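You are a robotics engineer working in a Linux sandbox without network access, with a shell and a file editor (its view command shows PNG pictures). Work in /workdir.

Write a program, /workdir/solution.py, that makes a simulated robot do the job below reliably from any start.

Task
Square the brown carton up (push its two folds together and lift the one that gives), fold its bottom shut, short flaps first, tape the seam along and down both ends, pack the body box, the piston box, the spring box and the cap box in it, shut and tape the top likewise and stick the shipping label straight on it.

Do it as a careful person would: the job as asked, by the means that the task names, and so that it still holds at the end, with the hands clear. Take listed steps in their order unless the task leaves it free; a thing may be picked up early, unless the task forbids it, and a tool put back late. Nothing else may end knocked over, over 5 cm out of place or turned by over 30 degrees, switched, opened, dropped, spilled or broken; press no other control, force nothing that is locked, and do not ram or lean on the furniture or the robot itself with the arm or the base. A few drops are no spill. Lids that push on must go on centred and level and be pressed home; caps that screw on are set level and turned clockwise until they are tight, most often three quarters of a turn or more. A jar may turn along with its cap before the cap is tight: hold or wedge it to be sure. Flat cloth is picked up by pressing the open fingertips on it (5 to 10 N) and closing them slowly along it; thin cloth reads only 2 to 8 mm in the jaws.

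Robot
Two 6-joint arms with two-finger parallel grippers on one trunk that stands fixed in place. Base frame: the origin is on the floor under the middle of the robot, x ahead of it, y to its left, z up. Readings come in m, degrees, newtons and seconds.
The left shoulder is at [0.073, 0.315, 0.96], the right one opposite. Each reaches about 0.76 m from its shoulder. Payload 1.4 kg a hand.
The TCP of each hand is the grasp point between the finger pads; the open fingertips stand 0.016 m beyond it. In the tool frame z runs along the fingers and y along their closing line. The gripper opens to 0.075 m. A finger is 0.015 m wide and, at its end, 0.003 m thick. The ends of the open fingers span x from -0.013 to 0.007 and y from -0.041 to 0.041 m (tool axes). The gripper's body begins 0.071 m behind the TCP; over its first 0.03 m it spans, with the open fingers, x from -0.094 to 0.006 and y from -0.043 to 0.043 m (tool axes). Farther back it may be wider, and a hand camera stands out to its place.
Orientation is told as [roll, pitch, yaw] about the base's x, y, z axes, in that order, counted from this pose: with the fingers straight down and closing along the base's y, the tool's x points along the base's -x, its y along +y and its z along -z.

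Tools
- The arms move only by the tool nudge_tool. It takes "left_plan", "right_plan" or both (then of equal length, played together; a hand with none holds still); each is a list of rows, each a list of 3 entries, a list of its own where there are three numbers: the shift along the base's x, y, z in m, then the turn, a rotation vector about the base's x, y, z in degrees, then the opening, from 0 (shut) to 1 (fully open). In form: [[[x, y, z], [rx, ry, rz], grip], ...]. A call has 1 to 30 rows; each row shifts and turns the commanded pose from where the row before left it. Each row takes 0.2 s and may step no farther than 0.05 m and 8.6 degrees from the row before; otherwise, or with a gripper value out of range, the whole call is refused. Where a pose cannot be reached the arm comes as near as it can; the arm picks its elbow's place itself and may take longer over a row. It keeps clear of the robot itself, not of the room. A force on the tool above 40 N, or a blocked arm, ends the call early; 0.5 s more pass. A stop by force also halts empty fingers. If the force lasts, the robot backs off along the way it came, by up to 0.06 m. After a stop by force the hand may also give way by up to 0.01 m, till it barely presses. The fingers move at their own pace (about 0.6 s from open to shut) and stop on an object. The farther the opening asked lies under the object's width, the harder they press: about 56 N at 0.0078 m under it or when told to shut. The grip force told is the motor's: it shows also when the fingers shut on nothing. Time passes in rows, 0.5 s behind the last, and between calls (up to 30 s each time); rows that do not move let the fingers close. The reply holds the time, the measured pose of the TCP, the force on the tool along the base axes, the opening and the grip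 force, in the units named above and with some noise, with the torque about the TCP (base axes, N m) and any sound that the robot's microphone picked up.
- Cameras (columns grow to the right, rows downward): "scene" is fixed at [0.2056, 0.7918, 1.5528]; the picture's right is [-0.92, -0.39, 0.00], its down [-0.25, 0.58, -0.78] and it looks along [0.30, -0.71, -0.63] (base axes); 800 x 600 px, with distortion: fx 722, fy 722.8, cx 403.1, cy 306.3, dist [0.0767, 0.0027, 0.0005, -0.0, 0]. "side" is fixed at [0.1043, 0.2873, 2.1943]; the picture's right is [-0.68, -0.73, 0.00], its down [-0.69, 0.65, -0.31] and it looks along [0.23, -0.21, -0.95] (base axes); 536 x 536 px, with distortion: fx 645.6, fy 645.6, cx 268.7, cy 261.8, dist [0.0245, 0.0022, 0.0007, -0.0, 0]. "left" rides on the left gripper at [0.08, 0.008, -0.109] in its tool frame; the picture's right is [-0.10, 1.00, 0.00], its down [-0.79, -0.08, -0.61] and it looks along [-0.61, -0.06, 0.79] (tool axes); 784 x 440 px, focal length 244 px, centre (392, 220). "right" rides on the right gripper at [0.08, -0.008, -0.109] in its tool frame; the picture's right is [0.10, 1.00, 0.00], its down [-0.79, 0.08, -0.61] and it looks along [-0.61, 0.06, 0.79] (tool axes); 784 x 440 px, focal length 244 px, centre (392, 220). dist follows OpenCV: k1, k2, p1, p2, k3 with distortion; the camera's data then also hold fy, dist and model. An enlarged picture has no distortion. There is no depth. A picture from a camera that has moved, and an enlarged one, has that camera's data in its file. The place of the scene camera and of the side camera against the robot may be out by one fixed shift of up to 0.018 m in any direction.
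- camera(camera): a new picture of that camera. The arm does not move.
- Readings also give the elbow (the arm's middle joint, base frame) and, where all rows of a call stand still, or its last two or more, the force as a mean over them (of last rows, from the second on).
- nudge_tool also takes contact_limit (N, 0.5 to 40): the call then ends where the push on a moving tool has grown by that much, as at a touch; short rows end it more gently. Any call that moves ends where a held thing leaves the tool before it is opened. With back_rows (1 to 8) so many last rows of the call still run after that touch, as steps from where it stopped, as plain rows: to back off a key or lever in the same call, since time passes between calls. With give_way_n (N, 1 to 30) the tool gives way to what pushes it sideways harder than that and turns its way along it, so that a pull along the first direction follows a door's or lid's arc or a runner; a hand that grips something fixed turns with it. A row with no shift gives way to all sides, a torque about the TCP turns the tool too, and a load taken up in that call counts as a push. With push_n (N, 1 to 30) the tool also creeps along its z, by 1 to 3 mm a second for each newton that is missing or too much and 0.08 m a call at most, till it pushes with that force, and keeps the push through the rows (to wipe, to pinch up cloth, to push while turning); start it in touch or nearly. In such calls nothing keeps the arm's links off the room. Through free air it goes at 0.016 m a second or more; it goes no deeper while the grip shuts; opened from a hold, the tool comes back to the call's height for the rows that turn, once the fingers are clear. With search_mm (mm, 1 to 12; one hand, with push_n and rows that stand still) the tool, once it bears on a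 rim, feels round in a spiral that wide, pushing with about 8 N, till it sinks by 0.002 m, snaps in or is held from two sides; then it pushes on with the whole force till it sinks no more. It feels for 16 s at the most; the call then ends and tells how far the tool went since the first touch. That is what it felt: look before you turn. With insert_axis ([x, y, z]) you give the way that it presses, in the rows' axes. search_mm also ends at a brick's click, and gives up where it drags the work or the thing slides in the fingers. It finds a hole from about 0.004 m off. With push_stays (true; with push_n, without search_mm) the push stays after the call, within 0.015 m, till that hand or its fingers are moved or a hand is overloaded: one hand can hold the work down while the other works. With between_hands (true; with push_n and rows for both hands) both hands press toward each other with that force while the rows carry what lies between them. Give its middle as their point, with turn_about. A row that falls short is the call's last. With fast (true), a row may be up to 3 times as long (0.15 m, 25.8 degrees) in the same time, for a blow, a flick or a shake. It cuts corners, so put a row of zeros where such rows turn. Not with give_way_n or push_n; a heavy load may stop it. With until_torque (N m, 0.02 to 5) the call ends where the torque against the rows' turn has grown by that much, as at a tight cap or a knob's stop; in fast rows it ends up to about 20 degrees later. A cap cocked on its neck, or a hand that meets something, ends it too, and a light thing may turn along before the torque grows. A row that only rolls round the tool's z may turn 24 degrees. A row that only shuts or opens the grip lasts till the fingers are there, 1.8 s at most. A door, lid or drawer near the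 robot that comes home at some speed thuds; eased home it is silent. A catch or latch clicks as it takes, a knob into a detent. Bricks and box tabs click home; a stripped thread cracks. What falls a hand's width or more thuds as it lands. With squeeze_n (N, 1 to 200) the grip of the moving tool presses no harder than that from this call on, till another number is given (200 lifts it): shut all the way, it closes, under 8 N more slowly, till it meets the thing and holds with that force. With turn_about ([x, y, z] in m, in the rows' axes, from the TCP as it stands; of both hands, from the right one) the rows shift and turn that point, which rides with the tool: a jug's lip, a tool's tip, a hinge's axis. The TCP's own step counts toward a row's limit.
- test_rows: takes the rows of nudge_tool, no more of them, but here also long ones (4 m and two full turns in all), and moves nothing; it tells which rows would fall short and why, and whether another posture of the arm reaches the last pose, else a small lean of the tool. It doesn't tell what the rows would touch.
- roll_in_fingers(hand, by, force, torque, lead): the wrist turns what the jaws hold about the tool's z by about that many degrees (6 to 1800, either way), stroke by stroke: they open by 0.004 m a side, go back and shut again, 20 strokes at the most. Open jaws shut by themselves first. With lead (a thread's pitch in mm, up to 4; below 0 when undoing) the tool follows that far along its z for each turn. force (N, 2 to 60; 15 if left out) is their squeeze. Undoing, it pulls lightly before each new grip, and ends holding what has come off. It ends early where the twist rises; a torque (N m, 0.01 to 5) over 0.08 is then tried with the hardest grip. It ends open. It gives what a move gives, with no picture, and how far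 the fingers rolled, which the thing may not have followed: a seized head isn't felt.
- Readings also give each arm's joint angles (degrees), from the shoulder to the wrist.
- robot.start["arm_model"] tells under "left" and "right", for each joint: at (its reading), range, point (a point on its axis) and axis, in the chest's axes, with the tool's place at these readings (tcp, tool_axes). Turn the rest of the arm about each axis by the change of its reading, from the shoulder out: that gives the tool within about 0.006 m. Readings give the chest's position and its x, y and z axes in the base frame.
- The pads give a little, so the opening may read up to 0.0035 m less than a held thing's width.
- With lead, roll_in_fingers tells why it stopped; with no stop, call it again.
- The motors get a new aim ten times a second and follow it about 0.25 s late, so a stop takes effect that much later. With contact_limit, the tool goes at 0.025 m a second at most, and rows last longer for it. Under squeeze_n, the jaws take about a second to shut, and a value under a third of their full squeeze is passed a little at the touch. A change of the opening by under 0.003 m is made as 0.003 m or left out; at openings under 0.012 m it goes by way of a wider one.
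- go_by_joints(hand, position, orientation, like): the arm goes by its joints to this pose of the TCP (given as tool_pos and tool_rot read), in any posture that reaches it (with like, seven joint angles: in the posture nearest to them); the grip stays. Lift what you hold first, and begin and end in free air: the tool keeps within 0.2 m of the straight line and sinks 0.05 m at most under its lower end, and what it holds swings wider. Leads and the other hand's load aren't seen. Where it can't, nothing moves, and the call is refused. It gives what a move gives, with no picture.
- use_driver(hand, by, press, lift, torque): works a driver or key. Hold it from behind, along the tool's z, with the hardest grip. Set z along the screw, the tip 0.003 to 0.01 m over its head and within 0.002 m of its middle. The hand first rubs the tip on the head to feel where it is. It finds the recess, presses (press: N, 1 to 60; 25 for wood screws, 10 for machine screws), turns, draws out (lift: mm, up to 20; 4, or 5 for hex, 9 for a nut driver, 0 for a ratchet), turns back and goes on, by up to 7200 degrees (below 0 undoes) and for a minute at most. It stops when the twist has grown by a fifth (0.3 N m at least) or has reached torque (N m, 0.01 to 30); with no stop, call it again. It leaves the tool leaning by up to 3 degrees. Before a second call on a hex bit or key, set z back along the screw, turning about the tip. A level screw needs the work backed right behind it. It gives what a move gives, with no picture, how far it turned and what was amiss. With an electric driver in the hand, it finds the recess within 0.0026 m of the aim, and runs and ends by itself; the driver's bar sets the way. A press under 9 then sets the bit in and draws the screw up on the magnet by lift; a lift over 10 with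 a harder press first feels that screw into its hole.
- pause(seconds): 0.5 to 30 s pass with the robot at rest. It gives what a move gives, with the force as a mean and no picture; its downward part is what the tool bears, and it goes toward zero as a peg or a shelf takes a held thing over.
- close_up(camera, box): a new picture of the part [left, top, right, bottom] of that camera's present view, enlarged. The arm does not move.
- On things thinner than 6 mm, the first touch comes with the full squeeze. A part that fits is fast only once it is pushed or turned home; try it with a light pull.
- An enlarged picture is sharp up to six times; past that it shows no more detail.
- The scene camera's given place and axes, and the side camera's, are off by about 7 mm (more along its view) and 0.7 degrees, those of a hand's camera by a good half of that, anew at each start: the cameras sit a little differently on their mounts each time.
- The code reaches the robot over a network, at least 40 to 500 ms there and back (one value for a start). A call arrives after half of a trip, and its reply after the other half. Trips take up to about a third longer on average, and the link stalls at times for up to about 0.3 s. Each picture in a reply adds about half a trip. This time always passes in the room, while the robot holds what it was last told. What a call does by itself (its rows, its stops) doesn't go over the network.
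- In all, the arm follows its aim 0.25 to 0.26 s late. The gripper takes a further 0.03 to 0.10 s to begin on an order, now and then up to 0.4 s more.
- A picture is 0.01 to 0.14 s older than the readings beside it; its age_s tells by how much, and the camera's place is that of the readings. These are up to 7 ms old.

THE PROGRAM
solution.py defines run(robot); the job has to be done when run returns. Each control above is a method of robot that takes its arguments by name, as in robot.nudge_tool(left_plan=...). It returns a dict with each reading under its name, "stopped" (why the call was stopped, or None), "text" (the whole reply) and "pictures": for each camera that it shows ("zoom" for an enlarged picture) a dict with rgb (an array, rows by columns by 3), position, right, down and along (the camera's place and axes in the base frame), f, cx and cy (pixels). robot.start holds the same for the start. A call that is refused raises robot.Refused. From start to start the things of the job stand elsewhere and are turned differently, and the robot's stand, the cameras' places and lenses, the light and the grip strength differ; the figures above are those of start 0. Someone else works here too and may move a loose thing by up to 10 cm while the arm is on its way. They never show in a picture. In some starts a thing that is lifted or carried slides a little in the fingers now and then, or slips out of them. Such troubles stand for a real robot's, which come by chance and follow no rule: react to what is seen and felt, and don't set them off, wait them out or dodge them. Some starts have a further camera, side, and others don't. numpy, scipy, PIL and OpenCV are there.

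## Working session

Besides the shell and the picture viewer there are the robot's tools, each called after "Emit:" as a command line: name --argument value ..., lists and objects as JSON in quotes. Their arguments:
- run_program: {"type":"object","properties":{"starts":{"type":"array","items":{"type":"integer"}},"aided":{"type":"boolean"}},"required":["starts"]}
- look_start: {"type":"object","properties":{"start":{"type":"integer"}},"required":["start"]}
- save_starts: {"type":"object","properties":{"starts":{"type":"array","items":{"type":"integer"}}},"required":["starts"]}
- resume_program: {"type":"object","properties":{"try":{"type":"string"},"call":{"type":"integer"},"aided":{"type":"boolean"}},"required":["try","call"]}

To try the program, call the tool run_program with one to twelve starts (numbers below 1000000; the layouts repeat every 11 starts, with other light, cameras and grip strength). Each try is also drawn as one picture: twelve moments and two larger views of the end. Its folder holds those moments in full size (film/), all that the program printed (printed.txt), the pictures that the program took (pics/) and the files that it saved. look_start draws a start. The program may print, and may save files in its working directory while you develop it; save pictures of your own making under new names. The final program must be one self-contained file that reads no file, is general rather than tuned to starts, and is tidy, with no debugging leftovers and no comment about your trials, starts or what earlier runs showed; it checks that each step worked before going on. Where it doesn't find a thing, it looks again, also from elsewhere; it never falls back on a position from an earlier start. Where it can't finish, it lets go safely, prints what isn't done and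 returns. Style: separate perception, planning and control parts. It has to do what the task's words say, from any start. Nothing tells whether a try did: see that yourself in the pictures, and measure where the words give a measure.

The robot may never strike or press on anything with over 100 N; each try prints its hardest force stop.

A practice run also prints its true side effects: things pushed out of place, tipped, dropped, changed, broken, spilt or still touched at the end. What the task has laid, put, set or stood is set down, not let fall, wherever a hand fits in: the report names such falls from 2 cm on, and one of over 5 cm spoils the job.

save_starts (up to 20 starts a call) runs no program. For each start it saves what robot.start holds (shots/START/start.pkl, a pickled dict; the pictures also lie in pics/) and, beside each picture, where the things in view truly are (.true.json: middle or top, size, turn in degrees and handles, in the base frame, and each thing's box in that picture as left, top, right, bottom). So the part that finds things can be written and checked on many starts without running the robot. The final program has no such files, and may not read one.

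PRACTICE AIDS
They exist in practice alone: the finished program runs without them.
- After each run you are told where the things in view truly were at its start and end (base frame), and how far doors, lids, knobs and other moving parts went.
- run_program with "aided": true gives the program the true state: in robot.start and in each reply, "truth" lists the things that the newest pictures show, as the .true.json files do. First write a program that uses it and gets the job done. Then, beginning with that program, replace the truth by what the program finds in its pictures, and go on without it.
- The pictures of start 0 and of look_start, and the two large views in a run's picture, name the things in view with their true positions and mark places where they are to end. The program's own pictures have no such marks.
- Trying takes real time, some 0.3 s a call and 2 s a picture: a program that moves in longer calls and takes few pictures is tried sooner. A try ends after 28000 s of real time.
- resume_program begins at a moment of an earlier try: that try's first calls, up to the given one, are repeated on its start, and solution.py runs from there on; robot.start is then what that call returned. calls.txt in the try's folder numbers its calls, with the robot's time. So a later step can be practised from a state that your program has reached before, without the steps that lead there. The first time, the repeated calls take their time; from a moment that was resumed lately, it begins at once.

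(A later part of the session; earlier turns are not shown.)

```bash
cd /workdir; cat src/vision.py src/model.py src/dev.py src/keys.py tools/mk.sh tools/dry.py tools/lib.py tools/last.sh
```

```text
# ---------------------------------------------------------------------------
# Perception: pictures and outlines
# ---------------------------------------------------------------------------

# Colours by their tint (log red/green, log green/blue, against white): hue in degrees, its tolerance, strength range.
COLOURS = {'card': (55, 17, 0.19, 0.53), 'tape': (56, 11, 0.54, 1.3), 'red': (3, 20, 0.42, 3), 'green': (146, 28, 0.27, 3),
           'yellow': (79, 11, 0.5, 3), 'blue': (-132, 28, 0.3, 3)}


def ramp(values, width):
    return np.clip(values / width + 0.5, 0, 1)


class View:
    """A picture, with the place and axes (right, down, along) of its camera."""

    def __init__(self, picture, pose=None, white=None):
        self.rgb = np.ascontiguousarray(picture['rgb'])
        self.pose = pose or Pose(picture['position'], nearest_axes(np.array([picture[k] for k in ('right', 'down', 'along')], float).T))
        self.focus = vec(picture['f'], picture.get('fy', picture['f']))
        self.centre = vec(picture['cx'], picture['cy'])
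        self.bend = (list(picture.get('dist', ())) + [0.0] * 4)[:4]
        self.size = vec(*self.rgb.shape[1::-1])
        logs = np.log(cv2.GaussianBlur(self.rgb.astype(np.float32), (0, 0), 0.6) + 6)
        tint = np.dstack([logs[..., 0] - logs[..., 1], logs[..., 1] - logs[..., 2], logs.mean(axis=2)])
        self.white = self._white(tint[::4, ::4].reshape(-1, 3)) if white is None else white
        self.tint = tint - self.white.astype(np.float32)
        self._shares = {}

    @staticmethod
    def _white(tints):
        """The tint of the plain, light surfaces that fill much of any picture."""
        light = tints[tints[:, 2] > np.percentile(tints[:, 2], 40)]
        white = np.zeros(3)
        for limit in (0.3, 0.2, 0.12):
            near = light[np.hypot(*(light[:, :2] - white[:2]).T) < limit]
            white = np.median(near, axis=0) if len(near) > 20 else white
        return white

    def share(self, colour):
        """How much each pixel is of this colour, from 0 to 1."""
        if colour not in self._shares:
            a, b, light = np.moveaxis(self.tint, 2, 0)
            strength = np.hypot(a, b)
            if colour == 'dark':
                share = ramp(-0.62 - light, 0.3) * ramp(0.2 - strength, 0.1)
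            elif colour == 'white':
                share = ramp(light + 0.45, 0.3) * ramp(0.19 - strength, 0.15)
            elif colour == 'brown':
                share = np.minimum(self.share('card') + self.share('tape'), 1)
            else:
                hue, spread, weakest, strongest = COLOURS[colour]
                off = np.abs(wrap(np.degrees(np.arctan2(b, a)) - hue))
                share = ramp(spread - off, 8) * ramp(strength - weakest, 0.7 * weakest) * ramp(strongest - strength, 0.1)
            self._shares[colour] = share.astype(np.float32)
        return self._shares[colour]

    def project(self, points, pose=None):
        pose = pose or self.pose
        local = (np.atleast_2d(points) - pose.p) @ pose.R
        flat = local[:, :2] / np.maximum(local[:, 2:], 0.01)
        if self.bend[0]:
            square = np.minimum((flat ** 2).sum(axis=1, keepdims=True), 2)
            flat = flat * (1 + self.bend[0] * square + self.bend[1] * square ** 2)
        return self.centre + self.focus * flat

    def rays(self, pixels):
        bent = flat = (np.atleast_2d(pixels) - self.centre) / self.focus
        for _ in range(4 if self.bend[0] else 0):
            square = (flat ** 2).sum(axis=1, keepdims=True)
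            flat = bent / (1 + self.bend[0] * square + self.bend[1] * square ** 2)
        rays = np.column_stack([flat, np.ones(len(flat))]) @ self.pose.R.T
        return rays / np.linalg.norm(rays, axis=1, keepdims=True)

    def lookup(self, image, pixels):
        """The image's values at these places (rows by columns by 2); not a number beyond its border."""
        return cv2.remap(image, pixels.astype(np.float32), None, cv2.INTER_LINEAR, borderValue=np.nan)


def nearest_axes(matrix):
    u, _, v = np.linalg.svd(matrix)
    return u @ v


def hits(boxes, eye, rays):
    """How far each ray goes till it meets each block (blocks by rays); infinite where it misses."""
    axes = np.array([box.frame.R for box in boxes])
    halves = np.array([box.half for box in boxes])[:, None]
    start = (eye - np.array([box.frame.p for box in boxes]))[:, None] @ axes
    slope = rays @ axes + 1e-12
    a, b = (-halves - start) / slope, (halves - start) / slope
    near, far = np.minimum(a, b).max(axis=2), np.maximum(a, b).min(axis=2)
    return np.where((near <= far) & (far > 0), near, np.inf)


def hidden(spheres, eye, points):
    """Which of the points lie behind any of the spheres."""
    if spheres is None:
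        return np.zeros(len(points), bool)
    spheres = spheres[np.linalg.norm(spheres[:, :3] - eye, axis=1) > spheres[:, 3] + 0.02]
    reach = np.linalg.norm(points - eye, axis=1, keepdims=True)
    along = np.clip((points - eye) / reach @ (spheres[:, :3] - eye).T, 0, reach)
    nearest = eye + along[..., None] * ((points - eye) / reach)[:, None]
    return (np.linalg.norm(nearest - spheres[:, :3], axis=2) < spheres[:, 3] + 0.004).any(axis=1)


def rims(box, eye, spacing):
    """Points along the edges that outline a block from the eye, with their directions, in the block's axes."""
    local = (eye - box.frame.p) @ box.frame.R
    points, directions = [], []
    for k in range(3):
        i, j = (k + 1) % 3, (k + 2) % 3
        n = int(2 * box.half[k] / spacing)
        for si, sj in itertools.product((-1, 1), repeat=2):
            if n and (si * local[i] > box.half[i]) != (sj * local[j] > box.half[j]):
                row = np.zeros((n, 3))
                row[:, i], row[:, j], row[:, k] = si * box.half[i], sj * box.half[j], ((np.arange(n) + 0.5) * 2 / n - 1) * box.half[k]
                points.append(row)
                directions.append(np.tile(np.eye(3)[k], (n, 1)))
    return (np.vstack(points), np.vstack(directions)) if points else (np.zeros((0, 3)), np.zeros((0, 3)))


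class Matches:
    """Points on the outlines of coloured blocks, each with the place where a view shows that outline."""

    def __init__(self, view, parts, reach, spheres=None, spacing=0.008):
        boxes, eye = [box for box, _ in parts], view.pose.p
        found = [(i, *rims(box, eye, spacing)) for i, (box, colour) in enumerate(parts) if colour]
        index = np.concatenate([np.full(len(local), i) for i, local, _ in found])
        local = np.vstack([local for _, local, _ in found])
        points = self._placed(boxes, index, local)
        tangents = self._placed(boxes, index, local + 1e-3 * np.vstack([along for _, _, along in found]))
        pixels = view.project(points)
        normals = (view.project(tangents) - pixels) @ [[0, 1], [-1, 0]]
        normals /= np.linalg.norm(normals, axis=1, keepdims=True) + 1e-12
        outward = ((pixels - view.project(np.array([box.frame.p for box in boxes]))[index]) * normals).sum(axis=1)
        normals *= np.where(outward < 0, -1, 1)[:, None]
        colours = np.array([colour or '' for _, colour in parts])
        distance = np.linalg.norm(points - eye, axis=1)
        keep = (points - eye) @ view.pose.R[:, 2] > 0.03
        keep &= hits(boxes, eye, (points - eye) / distance[:, None]).min(axis=0) > distance - 0.003
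        for beyond in (1.5, 4.0):
            behind = hits(boxes, eye, view.rays(pixels + beyond * normals))
            keep &= np.isinf(behind.min(axis=0)) | (colours[behind.argmin(axis=0)] != colours[index])
        keep &= ~hidden(spheres, eye, points) & np.all((pixels > 2) & (pixels < view.size - 3), axis=1)
        self.expected = keep.sum()
        shift, quality = np.zeros(len(points)), np.zeros(len(points))
        for colour in set(colours[index[keep]]):
            chosen = keep & (colours[index] == colour)
            shift[chosen], quality[chosen] = self._search(view, colour, pixels[chosen], normals[chosen], reach)
        keep &= quality > 0.4
        self.view, self.index, self.local, self.normals = view, index[keep], local[keep], normals[keep]
        self.targets = (pixels + shift[:, None] * normals)[keep]

    @staticmethod
    def _placed(boxes, index, local):
        axes, middles = np.array([box.frame.R for box in boxes]), np.array([box.frame.p for box in boxes])
        return np.einsum('nij,nj->ni', axes[index], local) + middles[index]

    @staticmethod
    def _search(view, colour, pixels, normals, reach):
        """Where along each normal the colour ends, and how clearly."""
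        depth = int(np.clip(reach / 2, 2, 6))
        steps = np.arange(-round(reach) - depth, round(reach) + depth + 1)
        profile = view.lookup(view.share(colour), pixels[:, None] + steps[:, None] * normals[:, None])
        kernel = np.r_[np.ones(depth), 0, -np.ones(depth)] / depth
        drop = np.nan_to_num(np.lib.stride_tricks.sliding_window_view(profile, len(kernel), axis=1) @ kernel)
        offsets = steps[depth:-depth]
        top = (drop * (1 - 0.4 * np.abs(offsets) / reach)).argmax(axis=1)
        near = np.maximum(drop, 0) ** 2 * (np.abs(np.arange(len(offsets)) - top[:, None]) <= 2)
        return near @ offsets / (near.sum(axis=1) + 1e-9), drop[np.arange(len(top)), top]

    def misses(self, parts, pose=None):
        """How far, in pixels, the outlines of these parts lie from the places found."""
        points = self._placed([box for box, _ in parts], self.index, self.local)
        return ((self.view.project(points, pose) - self.targets) * self.normals).sum(axis=1)


def solve(misses, start, spread, centre, scale, rounds=4):
    """Robust least squares: parameters that make the misses small, drawn weakly toward `centre`."""
    values = np.array(start, float)
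    for _ in range(rounds):
        now = misses(values)
        slope = np.array([(misses(values + 1e-3 * step) - now) / 1e-3 for step in np.diag(spread)]).T
        weighted = slope.T / (1 + (now / scale) ** 2) / (4 * max(scale, 1.5) ** 2)
        values = values - spread * np.linalg.solve(weighted @ slope + np.eye(len(values)), weighted @ now + (values - centre) / spread)
    return values


def nudged(pose, values):
    """A pose shifted by the first three values and turned by the rotation vector in the last three."""
    return Pose(pose.p + values[:3], from_rotvec(values[3:6]) @ pose.R)


# ---------------------------------------------------------------------------
# The things of the job
# ---------------------------------------------------------------------------

CARD = 0.004
LENGTH, WIDTH, DEPTH, FLAP = 0.21, 0.15, 0.096, 0.076
SHORT_INSET, SHORT_GAP = 0.004, 0.003
GOODS = {'body box': 'red', 'piston box': 'green', 'spring box': 'yellow', 'cap box': 'blue'}
GOODS_HALF = vec(0.024, 0.044, 0.017)


def wall_frames(opening):
    """Each wall's middle on its inner face, in the carton's axes: x round the tube, y along it, z inward.

    The carton's axes lie in the middle of its front wall, whose bottom flap is at -y and whose inside faces +z."""
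    up = vec(math.cos(math.radians(opening)), 0, math.sin(math.radians(opening)))
    a, b = vec(-LENGTH / 2, 0, CARD / 2), vec(LENGTH / 2, 0, CARD / 2)
    return {'front': Pose((a + b) / 2), 'right': Pose(b + WIDTH / 2 * up, rot(Y, -opening)),
            'back': Pose((a + b) / 2 + WIDTH * up, rot(Y, 180)), 'left': Pose(a + WIDTH / 2 * up, rot(Y, 180 - opening))}


def carton_boxes(pose, opening, flaps):
    """The walls and flaps as blocks. `flaps` gives the inward fold of each (wall, end); the bottom end is -1."""
    boxes = {}
    for wall, frame in wall_frames(opening).items():
        short = wall in ('left', 'right')
        half_span, half_depth = (WIDTH if short else LENGTH) / 2, DEPTH / 2 - SHORT_INSET * short
        frame = pose * frame
        boxes[wall] = Box(frame * Pose((0, 0, -CARD / 2)), (half_span, half_depth, CARD / 2))
        for end in (-1, 1):
            hinge = frame * Pose((0, end * half_depth, 0), rot(X, end * flaps.get((wall, end), 0.0)))
            boxes[wall, end] = Box(hinge * Pose((0, end * FLAP / 2, -CARD / 2)), (half_span - SHORT_GAP * short, FLAP / 2, CARD / 2))
    return boxes

# ---- development helpers ----
from PIL import Image
import pickle, time, sys, os
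np.set_printoptions(precision=3, suppress=True, linewidth=170)
_LOG = open('log.txt', 'w')
T = {}
_N = [0]
def log(*a):
    print(*[round(x, 3) if isinstance(x, float) else x for x in a], file=_LOG, flush=True)
def truth(r):
    T.update({t['name'].replace('brown carton ', ''): t for t in r.get('truth') or []})
class Counted:
    def __init__(self, robot, n=0):
        self._r = robot; self.start = robot.start; self.Refused = robot.Refused; _N[0] = n; truth(robot.start)
    def __getattr__(self, name):
        def call(**kw):
            r = getattr(self._r, name)(**kw); _N[0] += 1; truth(r); return r
        return call
def angles():
    t = T
    if 'brown carton' in t:
        log('      ', ' '.join('%s=%.0f' % (''.join(w[0] for w in n.replace('back', 'k').split()[:2]), t[n]['now']) for n in sorted(t, key=lambda n: n.split()[1:2]) if 'now' in t[n] and (abs(t[n]['now']) > 1.5) and n not in ('back wall', 'right wall')), '|', *[t['brown carton'][k] for k in ('centre', 'yaw', 'tilt')])
QUIET = [False]
def trace(arms, ways):
    r = arms.reading
    f = lambda v, k=1: ' '.join('%.0f' % (k * x) for x in v)
    out = []
    for h, way in ways.items():
        P, W = arms.pose(h), forward(h, way[-1][0])
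        out.append('%s %s e %s/%s F %s w%.0f' % (h[0].upper(), f(P.p, 1000), f(P.p - W.p, 1000), f(rotvec(P.R @ W.R.T)), f(r[h + '_force']), 1000 * r[h + '_width']))
        m = min(inverse(h, forward(h, q))[1] for q, _ in way)
        if m < 2: log('   !! margin', _N[0], h, round(m, 1), way[-1][0].round())
    if not QUIET[0]: log(_N[0], sys._getframe(3).f_code.co_name[:8], 't%.0f' % r['clock'], ' | '.join(out))
    extra = [l[:150] for l in r['text'].split('\n') if l and not l.startswith(('left_', 'right_', 'chest', 'clock', 'left joints', 'right joints', 'stops so far'))]
    if extra or r['stopped']:
        log('   !! STOP' if r['stopped'] else '   !', _N[0], (r['stopped'] or '')[:110], extra)
    n = len(next(iter(ways.values())))
    c = min(clearance(*[arm_spheres(h, ways[h][i][0] if h in ways else arms.joints(h), arms.shape(h)) for h in SIDE]) for i in range(n))
    if c < 0.03: log('   !! arms', _N[0], round(c, 3))
def seen(arms, reply):
    pass
_CAMS = {}
def project(pic, pts):
    d = np.atleast_2d(pts) - pic['position']; z = d @ pic['along']
    return np.c_[pic['cx'] + pic['f'] * (d @ pic['right']) / z, pic['cy'] + pic['f'] * (d @ pic['down']) / z]
def keep(arms, pic, name):
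    Image.fromarray(pic['rgb']).save(name + '.png')
    pickle.dump({'pic': {k: v for k, v in pic.items() if k != 'rgb'}, 'state': {k: v for k, v in arms.reading.items() if k not in ('pictures', 'truth')}, 'truth': dict(T)}, open(name + '.pkl', 'wb'))
def shot(arms, cam, name):
    pic = arms.picture(cam); keep(arms, pic, name); return pic
def zoom(arms, cam, point, radius, name):
    if cam not in _CAMS:
        _CAMS[cam] = arms.robot.start.get('pictures', {}).get(cam) or arms.picture(cam)
    pic = _CAMS[cam]
    u, v = project(pic, point)[0]
    s = radius * pic['f'] / np.linalg.norm(point - pic['position'])
    H, W = pic['rgb'].shape[:2]
    sx, sy = min(s * W / H, W / 2), min(s, H / 2)
    u, v = np.clip(u, sx, W - sx), np.clip(v, sy, H - sy)
    keep(arms, arms.picture(cam, [u - sx, v - sy, u + sx, v + sy]), name)
def _pack(v):
    if isinstance(v, Pose): return ('Pose', v.p, v.R)
    if isinstance(v, dict): return {k: _pack(x) for k, x in v.items()}
    if isinstance(v, (tuple, list)): return type(v)(_pack(x) for x in v)
    if type(v).__module__ not in ('builtins', 'numpy') and hasattr(v, '__dict__'): return ('Obj', type(v).__name__, _pack(vars(v)))
    return v
def _unpack(v):
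    if isinstance(v, tuple) and len(v) == 3 and isinstance(v[0], str) and v[0] == 'Pose': return Pose(v[1], v[2])
    if isinstance(v, tuple) and len(v) == 3 and isinstance(v[0], str) and v[0] == 'Obj':
        o = object.__new__(globals()[v[1]]); vars(o).update(_unpack(v[2])); return o
    if isinstance(v, dict): return {k: _unpack(x) for k, x in v.items()}
    if isinstance(v, (tuple, list)): return type(v)(_unpack(x) for x in v)
    return v
def checkpoint(name, arms, state):
    log('== checkpoint', name, 'call', _N[0])
    pickle.dump(_pack({'n': _N[0], 'arms': {k: v for k, v in vars(arms).items() if k not in ('robot', 'reading')}, 'state': state, 'T': dict(T)}), open('cp_%s.pkl' % name, 'wb'))
def restore(run, name, arms):
    S = _unpack(pickle.load(open('/workdir/runs/%s/cp_%s.pkl' % (run, name), 'rb')))
    vars(arms).update(S['arms']); _N[0] = S['n']
    for k, v in S['T'].items(): T.setdefault(k, v)
    return S['state']

_KEYS = {0: [0.2056, 0.7918, 1.5528, 0.2538, 0.5938, 0.9582], 1: [0.6667, 0.6412, 1.4247, 0.3357, 0.2093, 0.956], 2: [-0.3847, 1.2484, 1.7444, 0.2827, 0.2784, 0.9558], 3: [-0.1093, -0.4008, 1.565, 0.3243, 0.3323, 0.9904], 4: [-0.2505, 1.2318, 1.7143, 0.3405, 0.2046, 0.9569], 5: [0.3639, 1.1421, 1.7744, 0.2176, 0.6128, 0.9584], 6: [0.8767, 0.5492, 1.5259, 0.2608, 0.3736, 0.9979], 7: [0.8378, 0.4897, 1.5965, 0.2957, 0.2599, 0.9924], 8: [0.4226, 0.9347, 1.4274, 0.2426, 0.5993, 0.9581], 9: [0.9343, 0.7797, 1.4111, 0.2409, 0.4875, 1.0124], 10: [0.7355, 0.9219, 1.3944, 0.1611, 0.5373, 1.0195], 11: [0.8774, 0.7008, 1.414, 0.3118, 0.3092, 0.9561], 12: [0.5661, 0.7485, 1.6052, 0.2928, 0.5612, 0.9578], 13: [-0.3397, 1.2593, 1.768, 0.2882, 0.337, 0.9562], 14: [0.821, 0.5429, 1.6875, 0.324, 0.3771, 0.9827], 15: [0.9595, 0.3911, 1.5251, 0.3234, 0.2311, 1.0115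], 16: [0.2775, 0.722, 1.6784, 0.2157, 0.6135, 0.9584], 17: [0.2176, -0.4604, 1.676, 0.2777, 0.4247, 1.0287], 18: [0.6002, 0.6339, 1.5565, 0.2904, 0.2651, 0.9562], 19: [0.4613, 0.773, 1.4734, 0.3357, 0.2826, 0.9563]}
def which(robot):
    k = np.r_[robot.start['pictures']['scene']['position'], robot.start['left_tool_pos']]
    return min(_KEYS, key=lambda n: np.linalg.norm(k - _KEYS[n]))

_LAYOUT = {0: {'brown carton': {'centre': [0.534, 0.087, 0.742], 'yaw': -106.0, 'tilt': 0}, 'body box': {'centre': [0.487, 0.387, 0.762], 'yaw': -88.0, 'tilt': 0}, 'piston box': {'centre': [0.487, 0.299, 0.762], 'yaw': -93.0, 'tilt': 0}, 'spring box': {'centre': [0.609, 0.387, 0.762], 'yaw': -91.0, 'tilt': 0}, 'cap box': {'centre': [0.609, 0.299, 0.762], 'yaw': -87.0, 'tilt': 0}, 'shipping label': {'centre': [0.502, -0.382, 0.815], 'yaw': -115.0, 'tilt': 0}, 'grey goods tray': {'centre': [0.548, 0.343, 0.745], 'yaw': -90.0, 'tilt': 0}}, 1: {'brown carton': {'centre': [0.421, 0.009, 0.742], 'yaw': -69.0, 'tilt': 0}, 'body box': {'centre': [0.393, 0.293, 0.762], 'yaw': -88.0, 'tilt': 0}, 'piston box': {'centre': [0.393, 0.205, 0.762], 'yaw': -93.0, 'tilt': 0}, 'spring box': {'centre': [0.515, 0.292, 0.762], 'yaw': -91.0, 'tilt': 0}, 'cap box': {'centre': [0.515, 0.204, 0.762], 'yaw': -87.0, 'tilt': 0}, 'shipping label': {'centre': [0.381, -0.491, 0.815], 'yaw': -101.0, 'tilt': 0}, 'grey goods tray': {'centre': [0.454, 0.248, 0.745], 'yaw': -90.0, 'tilt': 0}, 'red tape gun': {'centre': [0.481, -0.298, 0.769], 'yaw': -2.0, 'tilt': 0}}, 2: {'brown carton': {'centre': [0.398, 0.115, 0.742], 'yaw': -84.0, 'tilt': 0}, 'body box': {'centre': [0.33, 0.384, 0.762], 'yaw': -89.0, 'tilt': 0}, 'piston box': {'centre': [0.328, 0.296, 0.762], 'yaw': -94.0, 'tilt': 0}, 'spring box': {'centre': [0.452, 0.381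, 0.762], 'yaw': -92.0, 'tilt': 0}, 'cap box': {'centre': [0.45, 0.293, 0.762], 'yaw': -88.0, 'tilt': 0}, 'shipping label': {'centre': [0.331, -0.387, 0.815], 'yaw': -80.0, 'tilt': 0}, 'grey goods tray': {'centre': [0.39, 0.339, 0.745], 'yaw': -91.0, 'tilt': 0}, 'red tape gun': {'centre': [0.423, -0.217, 0.769], 'yaw': 1.0, 'tilt': 0}}, 3: {'brown carton': {'centre': [0.42, 0.167, 0.742], 'yaw': -78.0, 'tilt': 0}, 'body box': {'centre': [0.387, 0.437, 0.762], 'yaw': -88.0, 'tilt': 0}, 'piston box': {'centre': [0.387, 0.349, 0.762], 'yaw': -93.0, 'tilt': 0}, 'spring box': {'centre': [0.509, 0.437, 0.762], 'yaw': -91.0, 'tilt': 0}, 'cap box': {'centre': [0.509, 0.349, 0.762], 'yaw': -87.0, 'tilt': 0}, 'shipping label': {'centre': [0.422, -0.337, 0.815], 'yaw': -97.0, 'tilt': 0}, 'grey goods tray': {'centre': [0.448, 0.393, 0.745], 'yaw': -90.0, 'tilt': 0}, 'red tape gun': {'centre': [0.461, -0.164, 0.769], 'yaw': -3.0, 'tilt': 0}}, 4: {'brown carton': {'centre': [0.458, 0.032, 0.742], 'yaw': 19.0, 'tilt': 0}, 'body box': {'centre': [0.388, 0.326, 0.762], 'yaw': -83.0, 'tilt': 0}, 'piston box': {'centre': [0.396, 0.239, 0.762], 'yaw': -88.0, 'tilt': 0}, 'spring box': {'centre': [0.51, 0.336, 0.762], 'yaw': -86.0, 'tilt': 0}, 'cap box': {'centre': [0.517, 0.249, 0.762], 'yaw': -82.0, 'tilt': 0}, 'shipping label': {'centre': [0.424, -0.428, 0.815], 'yaw': -103.0, 'tilt': 0}, 'grey goods tray': {'centre': [0.453, 0.288, 0.745], 'yaw': -85.0, 'tilt': 0}, 'red tape gun': {'centre': [0.472, -0.261, 0.769], 'yaw': 6.0, 'tilt': 0}}, 5: {'brown carton': {'centre': [0.545, 0.173, 0.742], 'yaw': -88.0, 'tilt': 0}, 'body box': {'centre': [0.437, 0.437, 0.762], 'yaw': -88.0, 'tilt': 0}, 'piston box': {'centre': [0.437, 0.349, 0.762], 'yaw': -93.0, 'tilt': 0}, 'spring box': {'centre': [0.559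, 0.437, 0.762], 'yaw': -91.0, 'tilt': 0}, 'cap box': {'centre': [0.559, 0.349, 0.762], 'yaw': -87.0, 'tilt': 0}, 'shipping label': {'centre': [0.433, -0.351, 0.815], 'yaw': -106.0, 'tilt': 0}, 'red tape gun': {'centre': [0.538, -0.175, 0.769], 'yaw': -2.0, 'tilt': 0}, 'grey goods tray': {'centre': [0.498, 0.393, 0.745], 'yaw': -90.0, 'tilt': 0}}, 6: {'brown carton': {'centre': [0.403, 0.165, 0.742], 'yaw': -90.0, 'tilt': 0}, 'body box': {'centre': [0.337, 0.437, 0.762], 'yaw': -88.0, 'tilt': 0}, 'piston box': {'centre': [0.337, 0.349, 0.762], 'yaw': -93.0, 'tilt': 0}, 'spring box': {'centre': [0.459, 0.437, 0.762], 'yaw': -91.0, 'tilt': 0}, 'cap box': {'centre': [0.459, 0.349, 0.762], 'yaw': -87.0, 'tilt': 0}, 'shipping label': {'centre': [0.377, -0.33, 0.815], 'yaw': -90.0, 'tilt': 0}, 'grey goods tray': {'centre': [0.398, 0.393, 0.745], 'yaw': -90.0, 'tilt': 0}, 'red tape gun': {'centre': [0.443, -0.185, 0.769], 'yaw': 0.0, 'tilt': 0}}, 7: {'brown carton': {'centre': [0.422, 0.057, 0.742], 'yaw': -72.0, 'tilt': 0}, 'body box': {'centre': [0.387, 0.341, 0.762], 'yaw': -89.0, 'tilt': 0}, 'piston box': {'centre': [0.385, 0.253, 0.762], 'yaw': -94.0, 'tilt': 0}, 'spring box': {'centre': [0.509, 0.339, 0.762], 'yaw': -92.0, 'tilt': 0}, 'cap box': {'centre': [0.507, 0.251, 0.762], 'yaw': -88.0, 'tilt': 0}, 'shipping label': {'centre': [0.429, -0.471, 0.815], 'yaw': -83.0, 'tilt': 0}, 'grey goods tray': {'centre': [0.447, 0.296, 0.745], 'yaw': -91.0, 'tilt': 0}}, 8: {'brown carton': {'centre': [0.455, 0.102, 0.742], 'yaw': -72.0, 'tilt': 0}, 'body box': {'centre': [0.437, 0.387, 0.762], 'yaw': -88.0, 'tilt': 0}, 'piston box': {'centre': [0.437, 0.299, 0.762], 'yaw': -93.0, 'tilt': 0}, 'spring box': {'centre': [0.559, 0.387, 0.762], 'yaw': -91.0, 'tilt': 0}, 'cap box': {'centre':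 [0.559, 0.299, 0.762], 'yaw': -87.0, 'tilt': 0}, 'shipping label': {'centre': [0.435, -0.424, 0.815], 'yaw': -98.0, 'tilt': 0}, 'red tape gun': {'centre': [0.522, -0.212, 0.769], 'yaw': 10.0, 'tilt': 0}, 'grey goods tray': {'centre': [0.498, 0.343, 0.745], 'yaw': -90.0, 'tilt': 0}}, 9: {'brown carton': {'centre': [0.478, 0.003, 0.742], 'yaw': -99.0, 'tilt': 0}, 'body box': {'centre': [0.437, 0.287, 0.762], 'yaw': -88.0, 'tilt': 0}, 'piston box': {'centre': [0.437, 0.199, 0.762], 'yaw': -93.0, 'tilt': 0}, 'spring box': {'centre': [0.559, 0.287, 0.762], 'yaw': -91.0, 'tilt': 0}, 'cap box': {'centre': [0.559, 0.199, 0.762], 'yaw': -87.0, 'tilt': 0}, 'shipping label': {'centre': [0.425, -0.48, 0.815], 'yaw': -107.0, 'tilt': 0}}, 10: {'brown carton': {'centre': [0.505, 0.207, 0.742], 'yaw': -66.0, 'tilt': 0}, 'body box': {'centre': [0.44, 0.49, 0.762], 'yaw': -88.0, 'tilt': 0}, 'piston box': {'centre': [0.439, 0.402, 0.762], 'yaw': -93.0, 'tilt': 0}, 'spring box': {'centre': [0.562, 0.489, 0.762], 'yaw': -91.0, 'tilt': 0}, 'cap box': {'centre': [0.561, 0.401, 0.762], 'yaw': -87.0, 'tilt': 0}, 'shipping label': {'centre': [0.437, -0.316, 0.815], 'yaw': -106.0, 'tilt': 0}, 'red tape gun': {'centre': [0.576, -0.1, 0.769], 'yaw': 0.0, 'tilt': 0}}}
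def layout(d, n):
    for k, v in _LAYOUT[n % 11].items():
        d.T.setdefault(k, v)
#!/bin/bash
# mk.sh files : build an experiment into solution.py
cd /workdir; cat src/geom.py src/space.py src/vision.py src/control.py src/dev.py src/keys.py "$@" > solution.py; python3 -m py_compile solution.py
"""dry.py start : run solution.py against a kinematic stand-in (static truth, start pictures)"""
import sys, os, pickle, json, glob, runpy
sys.path.insert(0,'/workdir/src')
from geom import *
n=int(sys.argv[1]); st=pickle.load(open(f'/workdir/shots/{n}/start.pkl','rb'))
truth={}
for f in glob.glob(f'/workdir/shots/{n}/pics/*.true.json'):
    for t in json.load(open(f))['things']: truth[t['name']]=t
class R:
    class Refused(Exception): pass
    def __init__(s):
        s.start=dict(st,truth=list(truth.values())); s.P={h:Pose(st[h+'_tool_pos'],from_rpy(st[h+'_tool_rot'])) for h in SIDE}; s.t=0; s.w={h:0.075 for h in SIDE}; s.n=0
    def reply(s,pics={}):
        r=dict(s.start,stopped=None,text='clock',clock=s.t,pictures=pics); s.n+=1
        for h in SIDE: r[h+'_tool_pos']=s.P[h].p; r[h+'_tool_rot']=to_rpy(s.P[h].R); r[h+'_width']=s.w[h]
        return r
    def nudge_tool(s,**kw):
        for h in SIDE:
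            rows=kw.get(h+'_plan') or []
            assert len(rows)<=30
            for p,w,g in rows:
                assert np.linalg.norm(p)<=0.05 and np.linalg.norm(w)<=8.6 and 0<=g<=1,(p,w,g)
                s.P[h]=Pose(s.P[h].p+p,from_rotvec(w)@s.P[h].R); s.w[h]=0.075*g
        s.t+=0.5+0.2*max(len(kw.get(h+'_plan') or []) for h in SIDE)
        return s.reply()
    def go_by_joints(s,hand,position,orientation,**kw):
        s.P[hand]=Pose(position,from_rpy(orientation)); s.t+=3; return s.reply()
    def camera(s,camera): return s.reply({camera:st['pictures'][camera]})
    def close_up(s,camera,box): return s.reply({'zoom':st['pictures'][camera]})
    def pause(s,seconds): s.t+=seconds; return s.reply()
os.makedirs('/workdir/tmp/dry',exist_ok=True); os.chdir('/workdir/tmp/dry')
r=R(); runpy.run_path('/workdir/solution.py')['run'](r)
print('start',n,'calls',r.n,'t',round(r.t)); os.system('grep -h "!!" log.txt | cut -c1-110 | head -12')
import pickle, json, glob, sys, os
exec(''.join(open('/workdir/src/%s.py' % n).read() for n in ('geom', 'space', 'vision', 'model') if os.path.exists('/workdir/src/%s.py' % n)))
np.set_printoptions(precision=3, suppress=True, linewidth=170)
def loadshot(f):
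    d = pickle.load(open(f[:-4] + '.pkl', 'rb')); d['pic']['rgb'] = cv2.imread(f)[:, :, ::-1]; return d
def truths(n):
    T = {}
    for k in [k for k in range(20) if k % 11 == n % 11]:
        for f in glob.glob(f'/workdir/shots/{k}/pics/*.true.json'):
            for t in json.load(open(f))['things']: T[t['name'].replace('brown carton ', '')] = t
    return T
def draw(view, parts, im=None, col=(255, 0, 255)):
    im = view.rgb.copy() if im is None else im
    for box, c in parts:
        if c:
            P = box.frame * rims(box, view.pose.p, 0.004)[0]
            for u, v in view.project(P[(P - view.pose.p) @ view.pose.R[:, 2] > 0.03]):
                if 0 <= u < im.shape[1] - 1 and 0 <= v < im.shape[0] - 1: im[int(v + .5), int(u + .5)] = col
    return im
def sheet(ims, cols, w, out='/workdir/tmp/m.png'):
    h = max(int(i.shape[0] * w / i.shape[1]) for i in ims)
    ims = [cv2.resize(np.ascontiguousarray(i), (w, int(i.shape[0] * w / i.shape[1])), interpolation=cv2.INTER_AREA) for i in ims]
    ims = [np.pad(i, ((0, h - i.shape[0]), (0, 0), (0, 0))) for i in ims]; ims += [ims[0] * 0] * (-len(ims) % cols)
    cv2.imwrite(out, np.vstack([np.hstack(ims[i:i + cols]) for i in range(0, len(ims), cols)])[:, :, ::-1])
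#!/bin/bash
# last.sh [cols width files...] : print log of newest run and make a montage
cd /workdir/runs; cd $(ls | sort | tail -1); date; pwd; [ -z "$NOLOG" ] && cut -c1-${CUT:-230} log.txt | tail -${TAIL:-60}
if [ $# -gt 2 ]; then c=$1; w=$2; shift 2; python3 /workdir/tools/mont.py /workdir/tmp/m.png $c $w $(ls $@); fi
```

```bash
cd /workdir; cat exp/e13.py exp/e14.py exp/gunlib.py tmp/cal.py; ls runs; cat shots/5/pics/000_scene.true.json | head -c 3000
```

```text
def tipat(C, p, R, side=0, g=0):
    return Pose(C * p, R).backed(0.016).shifted(-side * 0.0375 * g * R[:, 1])

def erect(d, tops=(89,)):
    C = d.carton()
    ex, ey = C.R[:,0], C.R[:,1]
    def make(xl, ll, yr, f0, f1, s1, yw):
        RL = rot(ex, 30) @ aim(heading(ey)-90, ll)
        RR = lambda th: rot(ey, 14+min(th,110)/90*s1) @ rot(ex, f0+min(th,90)/90*(f1-f0)) @ aim(heading(ey)+yw*min(th,90)/90, 0)
        return RL, RR
    def score(xl, ll, yr, *p):
        RL, RR = make(xl, ll, yr, *p)
        L = tipat(C, vec(xl,-0.113,0.002), RL)
        return min(ease(L, tipat(C, vec(0.107+0.15*math.cos(math.radians(t)), yr, 0.15*math.sin(math.radians(t))-0.01), RR(t), -1, 1)) for t in (0,45,max(tops)))
    p, m = best(score, (0.0,-10,-0.035,0,0,0,0), (0.03,10,-0.02,35,45,30,20)); log('!! plan', p, m)
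    xl, ll, yr = p[:3]
    RL, RR = make(*p)
    side = np.sign(RR(0)[:,1] @ ex)
    tl = lambda *p: tipat(C, vec(*p), RL)
    tr = lambda p, th=0: tipat(C, vec(*p), RR(th), side, 1)
    d.go(left=tl(xl,-0.15,0.1), right=tr((0.27,yr,0.12)), lg=0, rg=1)
    d.go(left=tl(xl,-0.15,0.012), right=tr((0.27,yr,0.012)))
    d.go(left=(tl(xl,-0.15,-0.002),-3*Z), right=(tr((0.27,yr,-0.002)),-3*Z), step=0.005)
    z0 = (C.inv()*(d.pose('left')*vec(0,0,0.016)))[2]
    d.go(left=[tl(xl,-0.15,z0+0.007), tl(xl,-0.113,z0+0.007)], step=0.005)
    d.push(left=-16*Z+1*ey); d.angles()
    C = d.carton(); ex, ey = C.R[:,0], C.R[:,1]
    def at(th):
        t = math.radians(th); k = min(1, th/40)
        u = vec(math.cos(t),0,math.sin(t)); n = vec(-math.sin(t),0,math.cos(t))
        return (tr(vec(0.105,yr,0.002)+0.15*u+vec(0.002+0.004*math.sin(t),0,-0.009-0.012*k), th), C.R@(vec(-6+2*k,0,0)+min(2,0.5+th/10)*math.cos(t)*Z))
    d.go(right=(at(2)[0], -6*ex-2*Z), step=0.005)
    d.go(right=[at(t) for t in np.linspace(2,30,6)[1:]], step=0.008); d.angles()
    top = tops[0]
    d.go(right=[at(t) for t in np.linspace(30,top,10)[1:]], step=0.012); d.angles()
    if top > 110:
        P = d.pose('right')
        d.go(right=[P, P.shifted(0.04*Z+0.02*ex), P.shifted(0.075*Z+0.12*ex), P.shifted(0.06*Z+0.2*ex)], step=0.012, hold=4); d.angles()
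        d.zoom('scene', C*vec(0.0,-0.05,0.07), 0.18, 'a0')
        return
    d.hold = at(top)[0].shifted(-0.015*Z)
    d.go(right=(d.hold, -3*ex-10*Z)); d.angles()
    d.push(left=0*Z)
    d.go(left=tl(xl-0.05,-0.16,0.03)); d.angles()

def shortflap(d, hand, sx, top=115, first=True):
    C = d.carton(); ex, ey = C.R[:,0], C.R[:,1]
    R = aim(heading(ey)+sx*55, 50, 0)
    def at(ph, F=0, r=0.058):
        p = math.radians(ph); u = vec(-sx*math.sin(p),-math.cos(p),0); n = vec(-sx*math.cos(p),math.sin(p),0)
        return (tipat(C, vec(sx*0.105,-0.044,0.04)+r*u-0.006*n, R), C.R@(F*n))
    if first:
        d.go(**{hand:[at(0)[0].shifted(-0.05*ey+0.02*sx*ex+0.06*Z), at(0)[0].shifted(0.02*sx*ex)]})
    for a,b in ((0,45),(45,90),(90,top))[0 if first else 1:]:
        d.go(**{hand:[at(t,min(3,t/15)) for t in np.linspace(a,b,4)]}, right=[(d.hold, -3.6*ex-12*Z+min(3,t/15)*ey*0) for t in np.linspace(a,b,4)], step=0.012); d.angles()
    d.zoom('scene', C*vec(0.0,-0.05,0.07), 0.18, 'f%d'%d.n)
    d.go(**{hand:[at(t)[0] for t in (90,60,30,10)]}, step=0.012, hold=2); d.angles()

def run(robot):
    d = Dev(robot)
    n = which(robot); layout(d, n)
    if n in (16,):
        erect(d, (128,))
        return
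    erect(d, (97,))
    shortflap(d, 'left', -1, 100)
    C = d.carton(); ex = C.R[:,0]
    shortflap(d, 'left', -1, 125, False)
    P = d.pose('right')
    d.go(right=[P, P.shifted(0.06*Z+0.06*ex)], step=0.01, hold=4); d.angles()
    d.shot('left','c'); d.zoom('scene', C*vec(0.0,-0.05,0.07), 0.18, 'z')
def run(robot):
    robot = Counted(robot); arms = Arms(robot); QUIET[0] = True
    tray = vec(*T['body box']['centre']) + (0.06, -0.04, 0)
    room = Room([Box(Pose((0.5, 0, 0.77)), (0.3, 0.7, 0.06)), Box(Pose((0.88, 0.1, 0.9)), (0.15, 0.3, 0.2))])
    rng = np.random.default_rng(1)
    for hand in SIDE:
        park = forward(OTHER[hand], vec(-50, 10, 90, 70, 90, 0))
        arms.travel(room, **{OTHER[hand]: park})
        poses = []
        while len(poses) < 20:
            P = Pose(rng.uniform((0.25, -0.25, 0.85), (0.55, 0.45, 1.08)), aim(rng.uniform(-90, 90), rng.uniform(0, 80), rng.uniform(-110, 110)))
            c = P * vec(0.08, 0, -0.109); along = P.R @ vec(-0.61, 0, 0.79); right = P.R[:, 1]; down = cross(along, right)
            d = tray - c
            if ease(room, **{hand: P, OTHER[hand]: park}, fingers=room) > 0.6 and d @ along > 0.1 and abs(d @ right) < 1.0 * (d @ along) and -0.6 < (d @ down) / (d @ along) < 0.1:
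                poses.append(P)
        for k in range(len(poses)):
            P = min(poses, key=lambda P: np.abs(inverse(hand, P)[0] - arms.joints(hand)).max()); poses.remove(P)
            arms.travel(room, **{hand: P})
            r = robot.camera(camera=hand)
            T.clear(); truth(r)
            keep(arms, r['pictures'][hand], '%s%02d' % (hand, k))
ROLLER=vec(0.142,-0.052,0)
def grasp(lam,gx=-0.06,flip=1):
    l=math.radians(lam)
    return Pose((gx,-0.015,0),axes_zx(vec(math.sin(l),0,-math.cos(l)),-flip*vec(math.cos(l),0,math.sin(l))))
def gun(p,s,beta):
    R=np.column_stack([-Z,-s,np.cross(Z,s)])@rot(Z,-beta)
    return Pose(p-R@ROLLER,R)
def showgun(d):
    t=d.T['red tape gun']; log('      gun',t['centre'],t['yaw'],t['tilt'],t.get('handles'))
exec(open('/workdir/tools/lib.py').read())
out={}; ims=[]
for n in (5,3,16):
    T=truths(n); P=lambda k:Pose(T[k]['centre'],rot(Z,T[k]['yaw']))
    parts=[(Box(P(k),GOODS_HALF),c) for k,c in GOODS.items()]+[(b,'card') for b in carton_boxes(P('brown carton'),2,{}).values()]+[(Box(P('grey goods tray'),(0.095,0.125,0.005)),None)]
    for f in sorted(glob.glob(f'/workdir/runs/021_start{n}/[lr]*[0-9].png')):
        d=loadshot(f); hand=os.path.basename(f)[:-6]; v=View(d['pic']); P0=v.pose; r=d['state']
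        q={h:inverse(h,Pose(r[h+'_tool_pos'],from_rpy(r[h+'_tool_rot'])))[0] for h in SIDE}
        sp=np.vstack([arm_spheres(h,q[h],OPEN_HAND) for h in SIDE])
        x=np.zeros(6)
        for reach in (30,22,15,10,6,4,3):
            m=Matches(v,parts,reach,sp)
            if len(m.index)<10: break
            x=solve(lambda p:m.misses(parts,nudged(P0,p)),x,vec(.012,.012,.012,4,4,4),np.zeros(6),reach/3)
            v.pose=nudged(P0,x)
        e=m.misses(parts); ok=(abs(e)<1).sum()
        tool=forward(hand,q[hand]); true=v.pose*P0.inv()*tool
        out[n,hand,f[-6:-4]]=(q[hand],P0.p,P0.R,x,ok,m.expected,m,parts)
        if n==5: print(n,hand[0],q[hand].round(),ok,m.expected,(1000*x[:3]).round(),x[3:].round(1),'tcp',(1000*(true.p-tool.p)).round(),'tool rot',(x[3:]@tool.R).round(1))
        if f[-6:-4] in('02','11'): ims.append(draw(v,parts))
sheet(ims[:4],2,784)
print([(k,round(np.mean([v[4]/max(v[5],1) for kk,v in out.items() if kk[:2]==k]),2)) for k in {kk[:2] for kk in out}])
002_start0
003_start7
004_start6
005_start6
005_start7
006_start6
007_start6
008_start6
009_start6
010_start5
011_start5
012_start16
012_start5
012_start7
013_start5
013_start7
013_start8
014_start5
014_start8
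015_start5
015_start8
016_start5
016_start8
017_start5
018_start19
018_start6
018_start8
019_start16
019_start5
020_start16
020_start5
021_start16
021_start3
021_start5
{"time_s": 0.0, "things": [{"name": "brown carton", "centre": [0.545, 0.173, 0.742], "size": [0.21, 0.096, 0.004], "yaw": -88.0, "tilt": 0, "foot_top_z": [0.74, 0.743], "box": [345, 448, 404, 456]}, {"name": "body box", "centre": [0.437, 0.437, 0.762], "size": [0.048, 0.088, 0.034], "yaw": -88.0, "tilt": 0, "foot_top_z": [0.745, 0.779], "box": [394, 512, 457, 559]}, {"name": "brown carton inside", "top": [0.503, 0.172, 0.818], "size": [0.198, 0.138], "yaw": -88.0}, {"name": "piston box", "centre": [0.437, 0.349, 0.762], "size": [0.048, 0.088, 0.034], "yaw": -93.0, "tilt": 0, "foot_top_z": [0.745, 0.779], "box": [402, 463, 463, 510]}, {"name": "spring box", "centre": [0.559, 0.437, 0.762], "size": [0.048, 0.088, 0.034], "yaw": -91.0, "tilt": 0, "foot_top_z": [0.745, 0.779], "box": [311, 501, 376, 550]}, {"name": "cap box", "centre": [0.559, 0.349, 0.762], "size": [0.048, 0.088, 0.034], "yaw": -87.0, "tilt": 0, "foot_top_z": [0.745, 0.779], "box": [325, 457, 385, 499]}, {"name": "shipping label", "centre": [0.433, -0.351, 0.815], "size": [0.076, 0.114, 0.0], "yaw": -106.0, "tilt": 0, "foot_top_z": [0.814, 0.816], "box": [442, 198, 498, 228]}, {"name": "brown carton back bottom flap", "centre": [0.464, 0.021, 0.751], "handles": [[0.435, -0.014, 0.751]], "moves": "turns", "axis": [0.03, -1.0, 0.0], "pivot": [0.502, 0.022, 0.751], "now": 0.0, "shut_open": [90.0, 0.0], "box": [414, 311, 462, 389]}, {"name": "brown carton right bottom flap", "centre": [0.468, -0.009, 0.744], "handles": [[0.438, 0.014, 0.744]], "moves": "turns", "axis": [-0.03, 1.0, -0.03], "pivot": [0.507, -0.008, 0.744], "now": -0.0, "shut_open":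 [90.0, 0.0]}, {"name": "brown carton front bottom flap", "centre": [0.459, 0.171, 0.742], "handles": [[0.428, 0.204, 0.742]], "moves": "turns", "axis": [-0.03, 1.0, 0.0], "pivot": [0.497, 0.172, 0.742], "now": 0.0, "shut_open": [90.0, 0.0], "box": [404, 372, 457, 458]}, {"name": "brown carton left bottom flap", "centre": [0.462, 0.201, 0.748], "handles": [[0.433, 0.176, 0.749]], "moves": "turns", "axis": [0.03, -1.0, 0.03], "pivot": [0.5, 0.202, 0.748], "now": 0.0, "shut_open": [90.0, 0.0], "box": [401, 387, 453, 456]}, {"name": "brown carton back wall", "centre": [0.55, 0.023, 0.751], "moves": "turns", "axis": [-1.0, -0.03, 0.0], "pivot": [0.553, -0.082, 0.749], "now": 178.0, "shut_open": [90.0, 0.0], "box": [359, 307, 425, 387]}, {"name": "brown carton left wall", "centre": [0.544, 0.203, 0.748], "moves": "turns", "axis": [-1.0, -0.03, 0.0], "pivot": [0.547, 0.128, 0.749], "now": 2.0, "shut_open": [90.0, 0.0], "box": [347, 382, 411, 454]}, {"name": "red tape gun", "centre": [0.538, -0.175, 0.769], "size": [0.307, 0.125, 0.058], "yaw": -2.0, "tilt": 0, "foot_top_z": [0.74, 0.798], "handles": [[0.444, -0.19, 0.769]], "box": [346, 240, 490, 301]}, {"name": "grey goods tray", "centre": [0.498, 0.393, 0.745], "size": [0.19, 0.25, 0.011], "yaw": -90.0, "tilt": 0, "foot_top_z": [0.74, 0.751], "box": [295, 453, 476, 580]}, {"name": "brown carton bac
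```

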